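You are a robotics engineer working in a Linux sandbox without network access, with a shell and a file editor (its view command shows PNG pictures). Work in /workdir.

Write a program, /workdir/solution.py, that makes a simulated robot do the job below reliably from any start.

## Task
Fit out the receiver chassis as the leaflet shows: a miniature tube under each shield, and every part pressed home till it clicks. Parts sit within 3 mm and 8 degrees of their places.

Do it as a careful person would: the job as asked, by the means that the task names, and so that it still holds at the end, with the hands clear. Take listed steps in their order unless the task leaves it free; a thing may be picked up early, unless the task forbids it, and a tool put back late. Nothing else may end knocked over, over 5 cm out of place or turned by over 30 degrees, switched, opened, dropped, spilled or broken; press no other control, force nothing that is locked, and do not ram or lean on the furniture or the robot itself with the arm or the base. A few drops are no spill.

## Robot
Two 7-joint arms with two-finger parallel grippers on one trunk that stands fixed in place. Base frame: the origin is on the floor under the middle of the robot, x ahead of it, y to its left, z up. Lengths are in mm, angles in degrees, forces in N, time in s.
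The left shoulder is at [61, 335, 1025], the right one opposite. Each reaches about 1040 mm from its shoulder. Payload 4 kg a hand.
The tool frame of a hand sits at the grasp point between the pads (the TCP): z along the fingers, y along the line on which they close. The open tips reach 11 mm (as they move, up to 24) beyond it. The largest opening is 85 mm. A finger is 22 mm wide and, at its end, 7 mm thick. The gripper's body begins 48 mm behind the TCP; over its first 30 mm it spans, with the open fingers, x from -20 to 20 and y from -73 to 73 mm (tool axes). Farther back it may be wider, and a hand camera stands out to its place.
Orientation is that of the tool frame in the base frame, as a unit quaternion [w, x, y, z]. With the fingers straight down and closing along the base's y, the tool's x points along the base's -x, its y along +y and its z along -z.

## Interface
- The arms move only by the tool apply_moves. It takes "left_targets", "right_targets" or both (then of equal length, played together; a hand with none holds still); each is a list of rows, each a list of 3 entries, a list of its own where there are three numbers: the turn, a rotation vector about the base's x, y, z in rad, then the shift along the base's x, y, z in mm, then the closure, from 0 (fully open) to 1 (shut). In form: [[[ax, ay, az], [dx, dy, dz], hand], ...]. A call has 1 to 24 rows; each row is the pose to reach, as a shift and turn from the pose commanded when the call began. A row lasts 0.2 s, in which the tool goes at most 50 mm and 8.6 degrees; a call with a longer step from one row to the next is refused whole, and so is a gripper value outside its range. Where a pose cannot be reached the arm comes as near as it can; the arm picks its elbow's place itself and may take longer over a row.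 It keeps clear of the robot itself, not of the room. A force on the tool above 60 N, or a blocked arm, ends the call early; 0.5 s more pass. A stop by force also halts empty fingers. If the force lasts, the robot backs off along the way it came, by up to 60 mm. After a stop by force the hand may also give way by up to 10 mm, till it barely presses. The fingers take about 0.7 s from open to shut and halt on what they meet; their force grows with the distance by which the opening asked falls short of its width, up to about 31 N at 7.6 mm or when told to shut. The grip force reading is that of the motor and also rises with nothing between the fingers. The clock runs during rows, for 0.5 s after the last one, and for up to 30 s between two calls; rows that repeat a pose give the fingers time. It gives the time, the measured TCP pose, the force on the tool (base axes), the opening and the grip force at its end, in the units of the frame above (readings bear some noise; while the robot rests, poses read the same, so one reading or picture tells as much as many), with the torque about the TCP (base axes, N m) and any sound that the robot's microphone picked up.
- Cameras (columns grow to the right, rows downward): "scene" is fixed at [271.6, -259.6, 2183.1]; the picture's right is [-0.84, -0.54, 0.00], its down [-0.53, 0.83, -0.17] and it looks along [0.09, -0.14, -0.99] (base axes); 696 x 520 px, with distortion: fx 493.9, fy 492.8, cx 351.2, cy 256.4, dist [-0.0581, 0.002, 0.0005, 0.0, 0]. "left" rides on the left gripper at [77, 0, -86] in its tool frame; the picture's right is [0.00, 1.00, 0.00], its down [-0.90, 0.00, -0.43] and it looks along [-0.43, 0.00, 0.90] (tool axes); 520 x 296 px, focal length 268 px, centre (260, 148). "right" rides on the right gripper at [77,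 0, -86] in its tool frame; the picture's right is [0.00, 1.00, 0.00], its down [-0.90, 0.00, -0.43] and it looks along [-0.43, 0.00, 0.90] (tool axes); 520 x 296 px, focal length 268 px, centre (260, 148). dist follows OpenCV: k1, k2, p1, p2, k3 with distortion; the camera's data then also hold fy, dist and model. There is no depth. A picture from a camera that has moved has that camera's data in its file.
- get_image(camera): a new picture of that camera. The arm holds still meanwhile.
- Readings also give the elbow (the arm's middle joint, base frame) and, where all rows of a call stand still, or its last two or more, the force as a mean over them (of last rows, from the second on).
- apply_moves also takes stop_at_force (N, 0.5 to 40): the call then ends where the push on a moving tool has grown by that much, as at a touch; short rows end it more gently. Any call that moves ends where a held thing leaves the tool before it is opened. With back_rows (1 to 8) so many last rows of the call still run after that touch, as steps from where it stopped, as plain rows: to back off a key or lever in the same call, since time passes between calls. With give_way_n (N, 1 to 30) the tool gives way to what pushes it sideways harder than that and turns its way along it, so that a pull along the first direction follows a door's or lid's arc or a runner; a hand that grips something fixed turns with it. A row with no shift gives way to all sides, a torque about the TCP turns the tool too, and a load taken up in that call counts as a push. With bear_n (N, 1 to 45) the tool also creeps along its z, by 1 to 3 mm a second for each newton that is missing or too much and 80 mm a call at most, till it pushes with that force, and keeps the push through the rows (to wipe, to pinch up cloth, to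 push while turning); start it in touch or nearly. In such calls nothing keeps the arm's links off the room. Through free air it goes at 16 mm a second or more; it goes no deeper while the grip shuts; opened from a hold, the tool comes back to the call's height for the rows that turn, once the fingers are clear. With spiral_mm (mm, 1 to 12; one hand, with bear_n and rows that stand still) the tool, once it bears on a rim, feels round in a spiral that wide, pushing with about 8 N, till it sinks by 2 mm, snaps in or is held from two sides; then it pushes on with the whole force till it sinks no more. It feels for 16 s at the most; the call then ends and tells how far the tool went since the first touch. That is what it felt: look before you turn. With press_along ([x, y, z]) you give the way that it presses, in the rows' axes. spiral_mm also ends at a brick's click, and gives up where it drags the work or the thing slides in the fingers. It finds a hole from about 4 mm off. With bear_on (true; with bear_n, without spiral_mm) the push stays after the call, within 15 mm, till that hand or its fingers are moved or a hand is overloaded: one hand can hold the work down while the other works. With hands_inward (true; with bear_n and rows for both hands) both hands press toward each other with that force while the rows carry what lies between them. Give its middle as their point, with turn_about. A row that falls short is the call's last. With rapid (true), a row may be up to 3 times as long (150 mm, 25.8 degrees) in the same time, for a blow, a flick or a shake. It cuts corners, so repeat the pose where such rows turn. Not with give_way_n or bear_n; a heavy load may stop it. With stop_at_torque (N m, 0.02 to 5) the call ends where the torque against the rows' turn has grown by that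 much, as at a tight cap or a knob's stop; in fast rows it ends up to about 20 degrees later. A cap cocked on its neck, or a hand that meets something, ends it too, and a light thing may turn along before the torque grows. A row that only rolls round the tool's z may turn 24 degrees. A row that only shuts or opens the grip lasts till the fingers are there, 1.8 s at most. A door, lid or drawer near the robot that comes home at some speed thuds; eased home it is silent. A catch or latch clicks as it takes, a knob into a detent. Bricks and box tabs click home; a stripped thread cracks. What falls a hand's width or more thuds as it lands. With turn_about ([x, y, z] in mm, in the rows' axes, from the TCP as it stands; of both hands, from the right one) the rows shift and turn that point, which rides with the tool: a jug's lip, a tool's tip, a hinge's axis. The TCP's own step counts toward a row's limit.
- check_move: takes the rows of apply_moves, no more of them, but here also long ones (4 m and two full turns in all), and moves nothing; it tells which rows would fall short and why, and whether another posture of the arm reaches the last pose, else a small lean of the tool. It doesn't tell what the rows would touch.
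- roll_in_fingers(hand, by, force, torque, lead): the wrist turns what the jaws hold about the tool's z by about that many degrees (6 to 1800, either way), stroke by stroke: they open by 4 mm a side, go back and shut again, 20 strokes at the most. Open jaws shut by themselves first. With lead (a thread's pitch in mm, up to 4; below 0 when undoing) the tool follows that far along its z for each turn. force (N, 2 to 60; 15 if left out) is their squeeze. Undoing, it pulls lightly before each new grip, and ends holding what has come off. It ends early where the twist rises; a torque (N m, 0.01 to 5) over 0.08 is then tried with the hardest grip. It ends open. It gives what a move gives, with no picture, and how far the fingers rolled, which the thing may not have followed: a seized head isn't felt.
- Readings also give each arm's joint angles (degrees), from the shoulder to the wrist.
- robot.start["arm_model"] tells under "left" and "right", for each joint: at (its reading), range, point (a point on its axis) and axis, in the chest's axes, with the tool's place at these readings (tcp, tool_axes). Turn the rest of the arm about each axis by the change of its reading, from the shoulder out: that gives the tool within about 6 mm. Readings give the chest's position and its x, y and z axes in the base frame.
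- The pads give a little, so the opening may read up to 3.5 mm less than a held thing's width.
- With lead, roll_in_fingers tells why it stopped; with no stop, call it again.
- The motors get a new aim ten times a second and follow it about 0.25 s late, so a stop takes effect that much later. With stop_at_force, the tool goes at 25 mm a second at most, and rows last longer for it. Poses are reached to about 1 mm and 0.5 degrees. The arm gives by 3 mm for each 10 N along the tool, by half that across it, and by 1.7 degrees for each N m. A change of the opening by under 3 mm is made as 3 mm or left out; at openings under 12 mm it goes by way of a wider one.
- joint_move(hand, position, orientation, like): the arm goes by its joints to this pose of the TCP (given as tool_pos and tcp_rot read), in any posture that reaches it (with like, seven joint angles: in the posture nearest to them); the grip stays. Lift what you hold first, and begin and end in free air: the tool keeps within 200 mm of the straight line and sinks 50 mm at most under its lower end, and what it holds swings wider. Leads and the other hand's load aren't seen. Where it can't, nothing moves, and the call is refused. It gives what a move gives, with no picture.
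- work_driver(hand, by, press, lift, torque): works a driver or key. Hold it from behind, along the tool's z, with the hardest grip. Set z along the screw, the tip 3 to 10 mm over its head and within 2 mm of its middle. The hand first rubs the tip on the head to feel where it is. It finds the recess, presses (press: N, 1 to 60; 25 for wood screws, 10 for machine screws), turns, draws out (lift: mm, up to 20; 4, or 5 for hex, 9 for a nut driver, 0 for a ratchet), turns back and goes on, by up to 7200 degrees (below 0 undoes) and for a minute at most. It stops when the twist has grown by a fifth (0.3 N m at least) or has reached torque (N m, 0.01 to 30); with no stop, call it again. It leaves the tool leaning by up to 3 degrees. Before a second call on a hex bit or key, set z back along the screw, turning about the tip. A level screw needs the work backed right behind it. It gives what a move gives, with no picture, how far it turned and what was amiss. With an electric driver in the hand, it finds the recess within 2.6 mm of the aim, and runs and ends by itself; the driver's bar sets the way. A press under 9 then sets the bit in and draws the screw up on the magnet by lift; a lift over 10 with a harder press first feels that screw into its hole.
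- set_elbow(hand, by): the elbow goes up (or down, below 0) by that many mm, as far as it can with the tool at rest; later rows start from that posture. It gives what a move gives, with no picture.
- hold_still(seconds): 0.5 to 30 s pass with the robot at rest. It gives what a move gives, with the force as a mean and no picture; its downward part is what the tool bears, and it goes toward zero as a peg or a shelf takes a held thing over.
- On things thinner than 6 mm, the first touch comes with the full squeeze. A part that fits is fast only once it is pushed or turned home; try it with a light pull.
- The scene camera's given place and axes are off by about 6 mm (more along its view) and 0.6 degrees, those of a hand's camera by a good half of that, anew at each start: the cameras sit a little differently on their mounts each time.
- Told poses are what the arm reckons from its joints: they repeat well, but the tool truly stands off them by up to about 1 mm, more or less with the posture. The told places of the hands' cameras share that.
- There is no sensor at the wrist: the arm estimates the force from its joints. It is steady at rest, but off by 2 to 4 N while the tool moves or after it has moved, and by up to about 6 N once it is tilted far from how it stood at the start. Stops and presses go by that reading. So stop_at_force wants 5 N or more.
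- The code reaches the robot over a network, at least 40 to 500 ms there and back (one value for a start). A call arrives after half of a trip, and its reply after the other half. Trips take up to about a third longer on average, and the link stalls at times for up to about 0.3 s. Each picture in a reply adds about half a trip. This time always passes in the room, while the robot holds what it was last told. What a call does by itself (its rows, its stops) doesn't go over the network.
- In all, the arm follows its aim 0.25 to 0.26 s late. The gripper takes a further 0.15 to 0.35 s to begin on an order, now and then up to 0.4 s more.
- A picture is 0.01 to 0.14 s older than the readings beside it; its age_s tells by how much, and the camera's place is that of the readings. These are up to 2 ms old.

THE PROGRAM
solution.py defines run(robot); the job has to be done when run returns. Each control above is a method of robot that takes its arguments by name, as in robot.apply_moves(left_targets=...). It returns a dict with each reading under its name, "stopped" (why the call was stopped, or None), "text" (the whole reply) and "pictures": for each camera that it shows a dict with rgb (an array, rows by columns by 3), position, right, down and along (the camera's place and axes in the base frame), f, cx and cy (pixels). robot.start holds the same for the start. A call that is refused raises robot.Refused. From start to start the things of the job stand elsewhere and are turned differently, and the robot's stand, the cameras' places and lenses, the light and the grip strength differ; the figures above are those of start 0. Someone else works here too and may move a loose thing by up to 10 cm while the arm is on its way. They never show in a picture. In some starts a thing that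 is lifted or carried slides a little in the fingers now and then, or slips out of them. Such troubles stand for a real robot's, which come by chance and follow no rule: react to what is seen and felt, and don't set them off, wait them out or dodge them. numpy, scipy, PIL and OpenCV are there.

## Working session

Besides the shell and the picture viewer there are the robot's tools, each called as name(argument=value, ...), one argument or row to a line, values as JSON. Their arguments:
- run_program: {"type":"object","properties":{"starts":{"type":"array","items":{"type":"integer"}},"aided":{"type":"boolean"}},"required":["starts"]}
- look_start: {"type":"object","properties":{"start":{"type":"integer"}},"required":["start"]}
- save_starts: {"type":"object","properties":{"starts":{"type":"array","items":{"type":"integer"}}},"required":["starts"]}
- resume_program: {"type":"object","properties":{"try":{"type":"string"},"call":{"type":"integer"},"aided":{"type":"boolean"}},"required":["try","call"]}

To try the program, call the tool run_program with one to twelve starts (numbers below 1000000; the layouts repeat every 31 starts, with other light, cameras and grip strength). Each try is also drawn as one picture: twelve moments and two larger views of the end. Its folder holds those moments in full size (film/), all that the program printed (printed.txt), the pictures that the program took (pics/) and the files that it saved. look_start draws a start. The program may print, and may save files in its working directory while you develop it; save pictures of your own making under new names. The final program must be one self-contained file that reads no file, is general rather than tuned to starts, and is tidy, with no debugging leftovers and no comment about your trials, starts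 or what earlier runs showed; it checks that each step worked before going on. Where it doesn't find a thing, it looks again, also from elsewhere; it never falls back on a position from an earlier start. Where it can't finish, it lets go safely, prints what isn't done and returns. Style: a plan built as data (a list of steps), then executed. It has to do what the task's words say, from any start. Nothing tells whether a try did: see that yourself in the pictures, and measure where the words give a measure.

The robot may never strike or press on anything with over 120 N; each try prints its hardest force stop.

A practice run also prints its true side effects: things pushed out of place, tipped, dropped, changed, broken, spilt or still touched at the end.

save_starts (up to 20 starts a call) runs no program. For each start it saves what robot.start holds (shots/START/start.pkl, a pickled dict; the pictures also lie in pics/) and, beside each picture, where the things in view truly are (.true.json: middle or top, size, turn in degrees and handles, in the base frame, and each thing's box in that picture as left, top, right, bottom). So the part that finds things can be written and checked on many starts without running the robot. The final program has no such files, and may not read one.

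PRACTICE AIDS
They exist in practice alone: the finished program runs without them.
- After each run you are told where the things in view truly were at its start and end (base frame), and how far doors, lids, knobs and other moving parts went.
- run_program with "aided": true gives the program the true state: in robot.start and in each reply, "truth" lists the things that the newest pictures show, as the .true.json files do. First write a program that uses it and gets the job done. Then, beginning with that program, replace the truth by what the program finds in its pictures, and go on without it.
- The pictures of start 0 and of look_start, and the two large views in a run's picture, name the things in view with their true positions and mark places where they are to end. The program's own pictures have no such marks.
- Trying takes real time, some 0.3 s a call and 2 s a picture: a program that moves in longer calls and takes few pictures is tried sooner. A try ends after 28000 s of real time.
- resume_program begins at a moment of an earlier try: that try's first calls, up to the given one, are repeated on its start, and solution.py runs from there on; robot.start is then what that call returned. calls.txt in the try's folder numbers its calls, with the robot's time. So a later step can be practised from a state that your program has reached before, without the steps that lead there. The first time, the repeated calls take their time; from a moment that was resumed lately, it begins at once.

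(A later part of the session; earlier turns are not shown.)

```bash
cd /workdir && cat src/c_vision.py
```

```text
# ---------------------------------------------------------------- seeing

class Picture:
    """A picture of a hand camera, with the pose of the tool at that time."""

    def __init__(self, data, arm):
        self.rgb = np.asarray(data['rgb'], np.float32)
        self.focal, self.centre = data['f'], np.array([data['cx'], data['cy']]) - 0.5
        self.size = np.array(self.rgb.shape[1::-1])
        self.arm, self.tool, self.opening, self.load = arm, arm.pose, arm.opening, arm.load

    @property
    def camera(self):
        return self.tool @ self.arm.mount

    def local(self, points):
        camera = self.camera
        return (points - camera[:3, 3]) @ camera[:3, :3]

    def pixels(self, points):
        local = self.local(points)
        return local[..., :2] / np.maximum(local[..., 2:], 1) * self.focal + self.centre

    def colours(self, pixels, image=None):
        pixels = pixels.astype(np.float32)
        return cv2.remap(self.rgb if image is None else image, pixels[..., 0], pixels[..., 1], cv2.INTER_LINEAR,
                         borderMode=cv2.BORDER_REPLICATE)

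    def inside(self, pixels, margin):
        return np.all((pixels >= margin) & (pixels <= self.size - 1 - margin), axis=-1)

    def hull(self, points):
        """The corners that make up the outline of a convex piece, and their pixels; None if out of view."""
        if self.local(points)[:, 2].min() < 8:
            return None
        pixels = self.pixels(points)
        if np.any(pixels.max(0) < 0) or np.any(pixels.min(0) > self.size):
            return None
        order = cv2.convexHull(pixels.astype(np.float32), returnPoints=False)[:, 0]
        return points[order], pixels[order]

    def paint(self, things):
        """Which piece shows in each pixel, numbered from back to front, and the list of these pieces."""
        eye = self.camera[:3, 3]

        def depth(thing):
            return {'rack': 2e6, 'chassis': 1e6}.get(thing.name, length(thing.position[:2] - eye[:2]))

        pieces = [(thing, moved(thing.pose, points), mix)
                  for thing in sorted(things, key=depth, reverse=True) if thing is not self.load
                  for points, mix in thing.kind.shape]
        pieces += [(None, moved(self.tool, points), HIDES) for points in finger_pieces(self.opening)]
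        pieces += [(thing, moved(thing.pose, points), mix)
                   for thing in things if thing is self.load for points, mix in thing.kind.shape]
        numbers, shown = np.zeros(self.size[::-1], np.uint8), []
        for thing, points, mix in pieces:
            hull = self.hull(points)
            if hull is not None:
                shown.append((thing, *hull, mix))
                cv2.fillConvexPoly(numbers, np.round(hull[1] * 8).astype(np.int32), len(shown), shift=3)
        return numbers, shown

    def outlines(self, wanted, things):
        """Points on the visible outlines of the wanted things: owner, point, outward normal and colour mix."""
        numbers, shown = self.paint(things)
        front = cv2.dilate(numbers, np.ones((5, 5), np.uint8))
        rows = [np.zeros((0, 9))]
        for number, (thing, points, pixels, mix) in enumerate(shown, 1):
            if mix is HIDES or thing not in wanted:
                continue
            sides = np.roll(pixels, -1, 0) - pixels
            ends = np.cumsum(length(sides))
            count = int(np.clip(ends[-1] / 5, 10, 240))
            along = (np.arange(count) + 0.5) * ends[-1] / count
            i = np.searchsorted(ends, along)
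            back = ((ends[i] - along) / length(sides)[i])[:, None]
            samples = points[i] * back + np.roll(points, -1, 0)[i] * (1 - back)
            normals = unit(sides[i]) @ np.array([[0, -1], [1, 0]])
            at = self.pixels(samples)
            spot = np.clip(np.round(at).astype(int), 0, self.size - 1)
            seen = self.inside(at, 4) & (front[spot[:, 1], spot[:, 0]] <= number)
            rows.append(np.c_[np.full(count, wanted.index(thing)), samples, normals, np.tile(mix, (count, 1))][seen])
        rows = np.vstack(rows)
        return rows[:, 0].astype(int), rows[:, 1:4], rows[:, 4:6], rows[:, 6:]

    def edges(self, points, normals, mixes, reach):
        """How far out along its normal the edge for each point lies, in pixels; nan where there is none."""
        offsets = np.arange(-reach - 1, reach + 1.01, 0.25)
        lines = self.pixels(points)[:, None] + offsets[None, :, None] * normals[:, None]
        tangents = (normals @ np.array([[0, 1], [-1, 0]]))[:, None]
        values = np.einsum('nkc,nc->nk', sum(self.colours(lines + t * tangents) for t in (-1, 0, 1)) / 3, mixes)
        drops, offsets = values[:, :-8] - values[:, 8:], offsets[4:-4]
        best = np.argmax(drops * (1 - 0.3 * (offsets / reach) ** 2), axis=1)
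        peak = drops[np.arange(len(best)), best]
        weights = np.maximum(drops - 0.6 * peak[:, None], 0) * (abs(offsets - offsets[best, None]) < 1.6)
        found = (weights * offsets).sum(1) / (weights.sum(1) + 1e-9)
        return np.where((peak > 10) & (abs(offsets[best]) < reach), found, np.nan)


def fit(pictures, doubts, things, reaches=(4, 3, 2, 2), calibrate=None):
    """Moves things until their outlines lie on the edges in the pictures.

    doubts gives for each thing how far it may be off: three lengths and three angles. With calibrate,
    that arm's camera mount is fitted too. Returns for each thing the share of its outline that was seen.
    """
    wanted = list(doubts)
    things = wanted + [thing for thing in things if thing not in doubts]
    prior = 1 / np.maximum(np.concatenate([*doubts.values(), (6, 6, 6, 0.6, 0.6, 0.6) if calibrate else np.zeros(6)]), 1e-4) ** 2
    change = np.zeros(len(prior))
    for reach in reaches:
        slopes, gaps, owners = [np.zeros((0, len(prior)))], [np.zeros(0)], [np.zeros(0, int)]
        for picture in pictures:
            owner, points, normals, mixes = picture.outlines(wanted, things)
            if not len(owner):
                continue
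            local = picture.local(points)
            in_camera = np.c_[normals, -(normals * local[:, :2]).sum(1) / local[:, 2]] * picture.focal / local[:, 2:]
            in_base = in_camera @ picture.camera[:3, :3].T
            levers = points - np.array([thing.position for thing in wanted])[owner]
            slope = np.zeros((len(owner), len(wanted) + 1, 6))
            slope[np.arange(len(owner)), owner] = np.c_[in_base, np.radians(np.cross(levers, in_base))]
            if picture.arm is calibrate:
                slope[:, -1] = -np.c_[in_camera, np.radians(np.cross(local, in_camera))]
            slopes.append(slope.reshape(len(owner), -1))
            gaps.append(picture.edges(points, normals, mixes, reach))
            owners.append(owner)
        slopes, gaps, owners = np.vstack(slopes), np.concatenate(gaps), np.concatenate(owners)
        found, step = np.isfinite(gaps), np.zeros(len(prior))
        for scale in np.geomspace(reach, max(0.5, reach / 5), 6):
            weighted = slopes[found].T / (1 + ((gaps[found] - slopes[found] @ step) / scale) ** 2)
            step = np.linalg.solve(weighted @ slopes[found] + np.diag(prior), weighted @ gaps[found] - prior * change)
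        change += step
        for thing, part in zip(wanted, step.reshape(-1, 6)):
            thing.pose = pose(thing.position + part[:3], turn(part[3:]) @ thing.pose[:3, :3])
        if calibrate:
            calibrate.mount = calibrate.mount @ pose(step[-6:-3], turn(step[-3:]))
    close = abs(np.nan_to_num(gaps - slopes @ step, nan=9)) < 1
    return [close[owners == i].sum() / max((owners == i).sum(), 20) for i in range(len(wanted))]


def search(picture, name, kind, height, around, span, yaws, count=1, grain=2.0):
    """The level poses at this height at which the outlines of a kind match the picture best, with their scores."""
    radius = max(length(points[:, :2]).max() for points, _ in kind.shape)
    pad, half = int(radius / grain) + 2, int((span + radius) / grain)
    x, y = np.meshgrid(*(around[i] + grain * np.arange(-half, half + 1) for i in (0, 1)), indexing='ij')
    clear = 1 - cv2.dilate(np.minimum(picture.paint([])[0], 1), np.ones((9, 9), np.uint8))
    layers, total = {}, 0
    for points, mix in kind.shape:
        if mix is not HIDES:
            corners = cv2.convexHull(points[:, :2].astype(np.float32))[:, 0]
            for start, side in zip(corners, np.roll(corners, -1, 0) - corners):
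                n = int(np.ceil(length(side) / grain))
                total += length(side)
                layers.setdefault((mix, 8 * round(points[:, 2].max() / 8)), []).extend(
                    (*(start + side * (k + 0.5) / n), side[1] / n, -side[0] / n) for k in range(n))
    scores = np.zeros((len(yaws), *x.shape), np.float32)
    for (mix, level), samples in layers.items():
        pixels = picture.pixels(np.dstack([x, y, np.full_like(x, height + level)]))
        values = cv2.GaussianBlur(picture.colours(pixels) @ np.float32(mix), (0, 0), 1.2)
        slope = -np.dstack(np.gradient(values))
        slope *= (picture.inside(pixels, 3) * picture.colours(pixels, clear) / (length(slope) + 4))[..., None]
        samples = np.array(samples)
        for score, yaw in zip(scores, yaws):
            rotation = turn((0, 0, yaw))[:2, :2]
            kernel = np.zeros((2 * pad + 1, 2 * pad + 1, 2), np.float32)
            np.add.at(kernel, tuple((np.round(samples[:, :2] @ rotation.T / grain).astype(int) + pad).T), samples[:, 2:] @ rotation.T)
            for i in (0, 1):
                score += cv2.filter2D(np.float32(slope[..., i]), -1, kernel[..., i], borderType=cv2.BORDER_CONSTANT) / total
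    scores[:, np.hypot(x - around[0], y - around[1]) > span] = -1
    matches = []
    for _ in range(count):
        k, i, j = np.unravel_index(scores.argmax(), scores.shape)
        matches.append((scores[k, i, j], Thing(name, kind, level_pose(x[i, j], y[i, j], height, yaws[k]))))
        scores[:, np.hypot(x - x[i, j], y - y[i, j]) < radius] = -1
    return matches
```

```bash
cd /workdir && cat src/d_arm.py src/e_room.py
```

```text
# ---------------------------------------------------------------- the arms

class Arm:
    REST_JOINTS = [0, 18, 0, 100, 0, 36, 0]

    def __init__(self, robot, side):
        self.robot, self.side, self.reply = robot, side, robot.start
        self.sign = 1 if side == 'left' else -1
        self.shoulder = np.array([61.0, 335 * self.sign, 1025])
        self.rest = pose((500, 430 * self.sign, 1050), leaning(0, 25))
        self.bias = np.zeros(3)
        self.closure = float(np.clip(1 - self.opening / 85, 0, 1))
        self.load = None
        self.clicked = False
        camera = robot.start['pictures'][side]
        axes = Rotation.from_matrix(np.c_[camera['right'], camera['down'], camera['along']]).as_matrix()
        self.mount = inverse(self.pose) @ pose(camera['position'], axes)

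    def reading(self, name):
        return np.array(self.reply[f'{self.side}_{name}'], float)

    @property
    def pose(self):
        return pose(self.position, Rotation.from_quat(np.roll(self.reading('tcp_rot'), -1)).as_matrix())

    @property
    def position(self):
        return self.reading('tool_pos') + self.bias

    @property
    def opening(self):
        return float(self.reading('opening'))

    @property
    def force(self):
        return self.reading('wrist_force')

    def send(self, rows, **options):
        """Plays rows of turn and shift; returns why they were stopped, or None."""
        rows = [[np.radians(spin).tolist(), np.asarray(shift, float).tolist(), self.closure] for spin, shift in rows]
        self.reply = self.robot.apply_moves(**{f'{self.side}_targets': rows}, **options)
        self.clicked |= 'snap' in str(self.reply.get('heard'))
        return self.reply['stopped']

    def follow(self, *targets, pace=40.0, **options):
        """Goes through the poses in straight lines, at most pace mm a row; returns why it was stopped, or None."""
        start, path = self.pose, []
        for a, b in zip((start, *targets), targets):
            spin, shift = turn_vector(b[:3, :3] @ a[:3, :3].T), b[:3, 3] - a[:3, 3]
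            n = int(np.ceil(max(length(shift) / pace, length(spin) / 7, 1e-6)))
            path += [pose(a[:3, 3] + shift * k / n, turn(spin * k / n) @ a[:3, :3]) for k in range(1, n + 1)]
        while path:
            rows, path = path[:24], path[24:]
            stopped = self.send([(turn_vector(row[:3, :3] @ start[:3, :3].T), row[:3, 3] - start[:3, 3]) for row in rows], **options)
            if stopped:
                return stopped
            start = rows[-1]
        return None

    def move(self, *targets, **options):
        stopped = self.follow(*targets, **options)
        if stopped:
            raise Setback(f'the {self.side} arm stopped: {stopped}')
        if length(self.position - targets[-1][:3, 3]) > 6:
            raise Setback(f'the {self.side} arm fell short')

    def nudge(self, shift, rows=1, **options):
        """Shifts the commanded pose, whatever the tool is bearing on."""
        return self.send([((0, 0, 0), np.asarray(shift) * k / rows) for k in range(1, rows + 1)], **options)

    def set_opening(self, opening):
        """Takes effect with the next move."""
        self.closure = float(np.clip(1 - opening / 85, 0, 1))

    def grip(self, opening):
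        self.set_opening(opening)
        self.nudge((0, 0, 0))

    def straighten(self):
        """Goes to the resting pose with the elbow up and the wrist in the middle of its range."""
        orientation = np.roll(Rotation.from_matrix(self.rest[:3, :3]).as_quat(), 1).tolist()
        self.reply = self.robot.joint_move(hand=self.side, position=self.rest[:3, 3].tolist(), orientation=orientation,
                                           like=self.REST_JOINTS)

    def viewing(self, point, distance, yaw, tilt):
        """The pose from which the camera looks straight at a point."""
        rotation = leaning(yaw, tilt)
        return pose(point - rotation @ moved(self.mount, (0, 0, distance)), rotation)

    def look(self):
        return Picture(self.robot.get_image(camera=self.side)['pictures'][self.side], self)

    def strain(self, tool):
        """How awkward a pose is, from the stretch of the arm and the bend of the wrist; inf if out of reach."""
        upper_arm, forearm, hand = 420.8, 314.5, 309.5
        to_wrist = tool[:3, 3] - hand * tool[:3, 2] - self.shoulder
        stretch = length(to_wrist)
        if not 290 < stretch < 722:
            return np.inf
        line = to_wrist / stretch
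        along = (upper_arm ** 2 - forearm ** 2 + stretch ** 2) / (2 * stretch)
        elbow = along * line + np.sqrt(upper_arm ** 2 - along ** 2) * unit(UP - line[2] * line)
        bend = np.degrees(np.arccos(unit(to_wrist - elbow) @ tool[:3, 2]))
        return (max(stretch - 660, 0) / 25) ** 2 + (max(22 - bend, 0) / 8) ** 2


# ---------------------------------------------------------------- keeping clear

def box_points(x, y, z, spacing):
    axes = [np.linspace(low, high, int(np.ceil((high - low) / spacing)) + 1) for low, high in (x, y, z)]
    return np.stack(np.meshgrid(*axes), -1).reshape(-1, 3)


def hand_points(opening):
    """Points all over the gripper and its camera, in the tool frame."""
    half, tip = opening / 2, finger_tip(opening)
    finger = np.vstack([box_points((-11, 11), (half, half + 7), (tip - 37, tip - 3), 7),
                        box_points((-8, 8), (half, half + 7), (tip, tip), 7),
                        box_points((-7, 7), (half + 13.5, half + 13.5), (tip - 42, tip - 7), 7),
                        *(box_points((-14, 14), (y - 6, y + 6), (z + 5, z + 5), 7)
                          for y, z in np.linspace((half + 25.5, tip - 51), (63, -75), 5)),
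                        box_points((-19, 19), (half, half + 14), (tip - 44, tip - 44), 10)])
    return np.vstack([finger, finger * (1, -1, 1), box_points((-20, 20), (-42, 42), (-90, -48), 14),
                      box_points((-56, 88), (-25, 25), (-100, -78), 18), box_points((-56, 45), (-45, 45), (-200, -110), 23)])


class Relief:
    """The height of everything on the table, as a map that tells how near points come to it."""
    CORNER, SIZE, GAPS = np.array([400, -750]), (600, 1200), (0, 1, 2, 3, 4, 5, 6, 8, 12)

    def __init__(self, things, table):
        heights = np.full(self.SIZE, table, np.float32)
        slabs = []
        for thing in things:
            for points, _ in thing.kind.shape:
                points = moved(thing.pose, points)
                levels = np.unique(np.round(points[:, 2] / 2) * 2)
                for low, high in zip(levels, [*levels[1:], levels[-1]]):
                    slabs.append((high, points[points[:, 2] >= low - 1, :2]))
        for top, corners in sorted(slabs, key=lambda slab: slab[0]):
            corners = np.round((corners - self.CORNER)[:, ::-1] * 8).astype(np.int32)
            if top > table:
                cv2.fillConvexPoly(heights, cv2.convexHull(corners), float(top), shift=3)
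        self.maps = np.array([cv2.dilate(heights, cv2.getStructuringElement(cv2.MORPH_ELLIPSE, (2 * gap + 1,) * 2)) + gap
                              for gap in self.GAPS])

    def depths(self, points):
        """For each of GAPS, how far the points have to rise to keep that gap."""
        x, y = np.clip(np.round(points[:, :2] - self.CORNER).astype(int), 0, np.array(self.SIZE) - 1).T
        return (self.maps[:, x, y] - points[:, 2]).max(1)

    def gap(self, points):
        kept = np.count_nonzero(self.depths(points) <= 0)
        return self.GAPS[kept - 1] if kept else -1

    def route(self, start, end, points):
        """Poses that lead up from start, across above everything, and down to end."""
        spin = turn_vector(end[:3, :3] @ start[:3, :3].T)
        height = max(start[2, 3], end[2, 3])
        for share in np.linspace(0, 1, int(length(end[:2, 3] - start[:2, 3]) / 10 + length(spin) / 5) + 2):
            xy = start[:2, 3] + share * (end[:2, 3] - start[:2, 3])
            between = pose((*xy, height), turn(spin * share) @ start[:3, :3])
            height += max(self.depths(moved(between, points))[-1] + 8, 0)
        return [shifted(start, UP * (height - start[2, 3])), shifted(end, UP * (height - end[2, 3])), end]


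@dataclass
class Grasp:
    arm: Arm
    hold: np.ndarray        # the tool's pose in the frame of the part
    opening: float          # of the fingers, on their way to the part and away from it
    cost: float


def plan_grasp(arms, part, goal, relief):
    """The arm and the hold with the most room and the easiest reach, both where the part is and where it goes."""
    kind, grasps = part.kind, []
    opening = kind.width + 7
    points = hand_points(opening)
    low = kind.grips[0] < 20
    for yaw in (0,) if kind.square else range(-60, 61, 10):
        for tilt in range(5, 46, 5):
            for height in kind.grips:
                rotation = leaning(yaw, tilt)
                hold = pose(UP * height - rotation[:, 2] * (18 if low else 15), rotation)
                tools = part.pose @ hold, goal @ hold
                strains = [sum(arm.strain(tool) + arm.strain(shifted(tool, UP * 90)) for tool in tools) / 2 for arm in arms]
                if min(strains) < np.inf:
                    gaps = [relief.gap(moved(tool, points)) for tool in tools]
                    cost = sum(max(6 - gap, 0) ** 2 / 2 for gap in gaps) + (tilt / 25) ** 2 + (yaw / 50) ** 2
                    grasps += [Grasp(arm, hold, opening, cost + strain) for arm, strain in zip(arms, strains)
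                               if min(gaps) >= 0 and strain < np.inf]
    if not grasps:
        raise Setback(f'no room to take the {part.name}')
    return min(grasps, key=lambda grasp: grasp.cost)
```

```bash
cd /workdir && cat src/f_job.py dev/hook.py dev/e7.py dev/build.sh
```

```text
# ---------------------------------------------------------------- the job

class Bench:
    """What is known of the work on the table, and the moves that get the job done."""

    def __init__(self, robot):
        self.arms = [Arm(robot, 'right'), Arm(robot, 'left')]
        self.active = None
        self.chassis = None
        self.things = []
        self.loose = []

    @property
    def table(self):
        return self.chassis.position[2] - CHASSIS_HEIGHT

    def relief(self, without=()):
        return Relief([thing for thing in self.things if thing not in without], self.table)

    # ------------------------------------------------------------ finding the work

    def survey(self):
        """Finds the chassis and the racks, and calibrates each hand's camera on the way."""
        for arm in self.arms:
            arm.set_opening(85)
            arm.move(pose((480, np.clip(arm.position[1], -450, 450), max(arm.position[2], 1050)), arm.pose[:3, :3]))
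            arm.straighten()
        for arm in self.arms:
            self.use(arm)
            if self.chassis is None:
                self.chassis = self.find(arm, 'chassis', CHASSIS, np.array([660, -160, 788]), 400)
                self.things = [self.chassis, Thing('transformer', TRANSFORMER, pose(TRANSFORMER_AT), self.chassis)]
            self.calibrate(arm)
            rack = self.find(arm, 'rack', RACK, moved(self.chassis.pose, (10, 260 * arm.sign, RACK_HEIGHT - CHASSIS_HEIGHT)), 310)
            parts = [Thing(name, KINDS[name], pose((x, y, 0)), rack)
                     for x, row in zip(RACK_ROWS, PACKING[arm.side]) for y, name in zip((25, -25), row) if name]
            self.things += [rack, *parts]
            self.loose += parts

    def find(self, arm, name, kind, near, distance):
        """Looks for the chassis or a rack, from further places if the first look doesn't show it."""
        for offset in ((0, 0, 0), (0, -120, 0), (0, 120, 0), (60, 0, 0), (-80, 0, 0)):
            arm.move(arm.viewing(near + offset, distance, 0, 25))
            picture = arm.look()
            for height in (near[2], near[2] - 15, near[2] + 15):
                score, thing = search(picture, name, kind, height, near + offset, 140, np.arange(-44, 45, 2))[0]
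                seen, = fit([picture], {thing: (10, 10, 10, 0, 0, 5)}, self.things, (6, 4, 3, 2))
                note('find', name, score, seen, thing.position, yaw_of(thing.pose))  #D
                if score > 0.4 and seen > 0.5:
                    return thing
        raise Setback(f'the {name} is nowhere to be seen')

    def calibrate(self, arm):
        """Fits the camera's mount to views of the chassis from several sides, then to the open fingers."""
        first = arm is self.arms[0]
        views = (((0, 0), 40, 25), ((0, 0), 10, 8), ((0, 0), 0, 42), ((0, -100), -35, 25)) if first else (
            ((10, 150), 15, 25), ((10, 100), -20, 42), ((0, 40), -55, 25), ((0, 100), -25, 10))
        pictures = []
        for at, yaw, tilt in views:
            arm.move(arm.viewing(moved(self.chassis.pose, (*at, 0)), 270, yaw, tilt))
            pictures.append(arm.look())
        known, free = self.chassis.position.copy(), {self.chassis: (10, 10, 10, 0, 0, 3)}
        seen, = fit(pictures, free, self.things, (14, 10, 6, 4, 3, 2, 2), calibrate=arm)
        if seen < 0.6:
            raise Setback(f'the {arm.side} camera does not show the chassis clearly')
        pads = Thing('pads', open_pads(arm.opening), arm.pose)
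        blend = copy(pictures[-1])
        blend.rgb, blend.load = np.mean([picture.rgb for picture in pictures], axis=0), pads
        shown, = fit([blend], {pads: (3, 3, 3, 0, 0, 0)}, [], (7, 5, 3, 2, 2))
        note('calibrate', seen, shown, inverse(arm.pose) @ pads.pose[:, 3])  #D
        if shown > 0.6:
            arm.mount = inverse(pads.pose) @ arm.pose @ arm.mount
        fit(pictures, free, self.things)
        if not first:
            arm.bias = known - self.chassis.position
            self.chassis.pose = shifted(self.chassis.pose, arm.bias)
        note('chassis', self.chassis.position, yaw_of(self.chassis.pose), arm.bias)  #D

    # ------------------------------------------------------------ moving about

    def use(self, arm):
        """Sends the other arm to rest, and sets this one's posture right if it has drifted."""
        if self.active not in (None, arm):
            self.park(self.active)
        self.active = arm

    def park(self, arm):
        arm.move(shifted(arm.pose, UP * max(960 - arm.position[2], 0)), arm.rest)
        arm.straighten()

    def travel(self, arm, to):
        points = hand_points(arm.opening)
        if arm.load:
            kind = arm.load.kind
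            points = np.vstack([points, moved(arm.load.place, lathe((-kind.plug, kind.width / 2), (0, kind.width / 2 + 3), sides=12))])
        arm.move(*self.relief([arm.load]).route(arm.pose, to, points))

    # ------------------------------------------------------------ one part

    def mount(self, name, at):
        goal = Thing(name, KINDS[name], pose(at), self.chassis)
        part = min((part for part in self.loose if part.name == name), key=lambda part: length(part.position - goal.position))
        grasp = self.take(part, goal)
        self.put(grasp.arm, part, goal)
        self.let_go(grasp.arm, grasp.opening)
        part.on, part.place = self.chassis, goal.place
        self.loose.remove(part)

    def take(self, part, goal):
        relief = self.relief([part])
        grasp = plan_grasp(self.arms, part, goal.pose, relief)
        arm, kind = grasp.arm, part.kind
        self.use(arm)
        arm.set_opening(grasp.opening + 20)
        top = max(points[:, 2].max() for points, _ in kind.shape)
        self.travel(arm, shifted(part.pose @ grasp.hold, UP * (top - kind.grips[0] + 50)))
        picture = arm.look()
        before = part.position.copy()  #D
        rack_seen, = fit([picture], {part.on: (2, 2, 1, 0, 0, 0.5)}, self.things, (6, 4, 3, 2))
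        middle = part.position.copy()  #D
        seen, = fit([picture], {part: (2, 2, 0, 0, 0, 0)}, self.things, (4, 3, 2))
        note('take', part.name, arm.side, rack_seen, middle - before, seen, part.position - middle, arm.reading('joint angles'))  #D
        keep(self, picture, 'look', part)  #D
        if seen < 0.35:
            raise Setback(f'the {part.name} is not where it was')
        tool = part.pose @ grasp.hold
        arm.set_opening(grasp.opening)
        arm.move(shifted(tool, UP * (top - kind.grips[0] + 16)), pace=20)
        arm.move(tool, pace=5, stop_at_force=8)
        arm.grip(0)
        note('  gripped', arm.position - tool[:3, 3], arm.opening, arm.reading('grip_force'), arm.force)  #D
        if abs(arm.opening - kind.width) > 2.5:
            raise Setback(f'the fingers did not close on the {part.name}')
        part.attach(arm)
        part.place[1, 3] = 0
        arm.load = part
        keep(self, arm.look(), 'grip', part)  #D
        arm.move(shifted(arm.pose, UP * (kind.plug + 6)), pace=6)
        return grasp

    def put(self, arm, part, goal):
        kind = part.kind

        def above(height):
            return shifted(goal.pose @ inverse(part.place), UP * height)

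        self.travel(arm, above(kind.travel + 18))
        picture = arm.look()
        before = goal.position.copy()  #D
        seen, = fit([picture], {self.chassis: (2, 2, 2, 0, 0, 0.3)}, self.things, (6, 4, 3, 2))
        note('  hover', seen, goal.position - before, arm.opening, arm.reading('joint angles'))  #D
        keep(self, picture, 'hover', part)  #D
        if seen < 0.5:
            raise Setback('the chassis is not where it was')
        arm.move(above(kind.travel + 8), pace=5)
        arm.move(above(kind.travel + 3), pace=3)
        free, arm.clicked = arm.force, False
        note('  aimed', part.position - goal.position, free)  #D
        stopped = arm.follow(above(-1), pace=2 if kind.travel < 20 else 4, stop_at_force=6)
        note('  in', bool(stopped), part.position - goal.position, arm.force - free, arm.clicked)  #D
        self.press(arm, free)
        note('  home', part.position - goal.position, arm.force - free, arm.clicked)  #D
        if not arm.clicked:
            raise Setback(f'the {part.name} did not click')

    def press(self, arm, free):
        """Pushes down until it clicks, against the arm's tendency to spring outward, then eases off."""
        start, pushed, trim = arm.position, np.zeros(3), np.zeros(3)
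        outward = unit((start - arm.shoulder) * (1, 1, 0))
        for _ in range(16):
            load, gone = arm.force - free, arm.position - start
            if arm.clicked or load[2] > 34:
                break
            trim += (0.1 * load - 0.4 * gone) * (1, 1, 0)
            aim = trim + UP * (pushed[2] - 3) - 0.33 * outward * (gone[2] - pushed[2] + 2)
            stopped, pushed = arm.nudge(aim - pushed), aim
            note('    press', arm.position - start, arm.force - free, trim[:2], arm.clicked, arm.opening)  #D
            if stopped:
                return
        arm.nudge(arm.position - start - pushed + UP, rows=3)

    def let_go(self, arm, opening):
        arm.load.attach(None)
        arm.load = None
        arm.grip(opening)
        arm.move(shifted(arm.pose, UP * 35), pace=12)


def run(robot):
    bench = Bench(robot)
    done = 0
    try:
        bench.survey()
        for name, at in PLAN:
            bench.mount(name, at)
            done += 1
    except Setback as setback:
        print('Not done:', setback, done)
        note('FAIL', setback)  #D
        keep(bench, bench.active.look(), 'fail', None)  #D
        if bench.active.load:
            bench.let_go(bench.active, 50)
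    bench.park(bench.active)
    print('done', done)  #D


import pickle as _pk
_n = [0]
def note(*a):
    def f(x):
        if isinstance(x, np.ndarray): return '[' + ' '.join('%.1f' % v for v in x.ravel()) + ']'
        if isinstance(x, (float, np.floating)): return '%.2f' % x
        return str(x)
    with open('log.txt', 'a') as o: o.write(' '.join(f(x) for x in a) + '\n')
def keep(bench, picture, tag, part):
    _n[0] += 1
    d = dict(rgb=np.uint8(picture.rgb), tool=picture.tool, opening=picture.opening, mount=picture.arm.mount, side=picture.arm.side,
             things=[(t.name, t.pose) for t in bench.things], part=bench.things.index(part) if part in bench.things else None,
             load=bench.things.index(picture.load) if picture.load in bench.things else None)
    name = 'k%03d_%s_%s' % (_n[0], tag, part.name.replace(' ', '') if part else '')
    _pk.dump(d, open(name + '.pkl', 'wb'))
_send = Arm.send
def _logged(self, rows, **o):
    r = _send(self, rows, **o)
    with open('calls.log', 'a') as f:
        f.write('%s t=%s n=%d %s p=%s op=%s gf=%s F=%s %s %s\n' % (self.side[0], self.reply['time'], len(rows), o, self.position.round(1), self.opening, self.reading('grip_force'), self.force, r, self.reply.get('heard')))
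    if (r and 'as much as was asked' not in r) or self.reply.get('heard') not in (None, 'snap'): note('      !!', self.reply['time'], r, self.reply.get('heard'))
    return r
Arm.send = _logged
_known = []
def _watch(arm):
    tr = arm.reply.get('truth')
    if not tr: return
    if isinstance(tr, dict): tr = tr.get('things', [])
    out = []
    cur = [(t['name'], np.array(t['centre'], float), t.get('tilt', 0), t.get('yaw')) for t in tr]
    for n, c, tilt, yaw in cur:
        same = [k for k in _known if k[0] == n]
        if not same or min(length(k[1] - c) + abs(k[2] - tilt) for k in same) > 1.8:
            rel = moved(inverse(arm.pose), c)
            out.append('%s c=%s tilt=%s yaw=%s rel=%s' % (n, c, tilt, yaw, rel.round(1)))
            _known.append((n, c, tilt))
    with open('calls.log', 'a') as f:
        for o in out: f.write('      T ' + o + '\n')
_send2 = Arm.send
def _logged2(self, rows, **o):
    r = _send2(self, rows, **o); _watch(self); return r
Arm.send = _logged2
_note0 = note
def note(*a):
    _note0(*a)
    if not str(a[0]).startswith('    '):
        with open('calls.log', 'a') as o: o.write('# ' + ' '.join(str(x) for x in a[:3] if not isinstance(x, np.ndarray)) + '\n')
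def run(robot):
    bench = Bench(robot); done = 0
    bench.survey()
    for name, at in PLAN:
        try:
            bench.mount(name, at); done += 1
        except Setback as setback:
            print('Not done:', setback, robot.hold_still(seconds=0.5)['time']); note('FAIL', setback)
            arm = bench.active
            keep(bench, arm.look(), 'fail', None)
            part = arm.load
            try:
                if part:
                    part.attach(None); arm.load = None; bench.loose.remove(part); bench.things.remove(part)
                    arm.grip(part.kind.width + 8)
                arm.move(shifted(arm.pose, UP * max(960 - arm.position[2], 1)))
                arm.set_opening(85)
                for y in (-100, -300) if arm.side == 'right' else (50, -100):
                    arm.move(arm.viewing(np.array([680, y, 780]), 330, 0, 25)); keep(bench, arm.look(), 'over', None)
            except Setback as s: note('FAIL2', s)
    bench.park(bench.active); print('done', done)
#!/bin/bash
cd /workdir
if [ "$1" = final ]; then cat src/[a-z]_*.py | grep -v '#D$' > solution.py; else cat src/[a-z]_*.py dev/hook.py $@ > solution.py; fi
python3 -m py_compile solution.py && wc -l solution.py
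```

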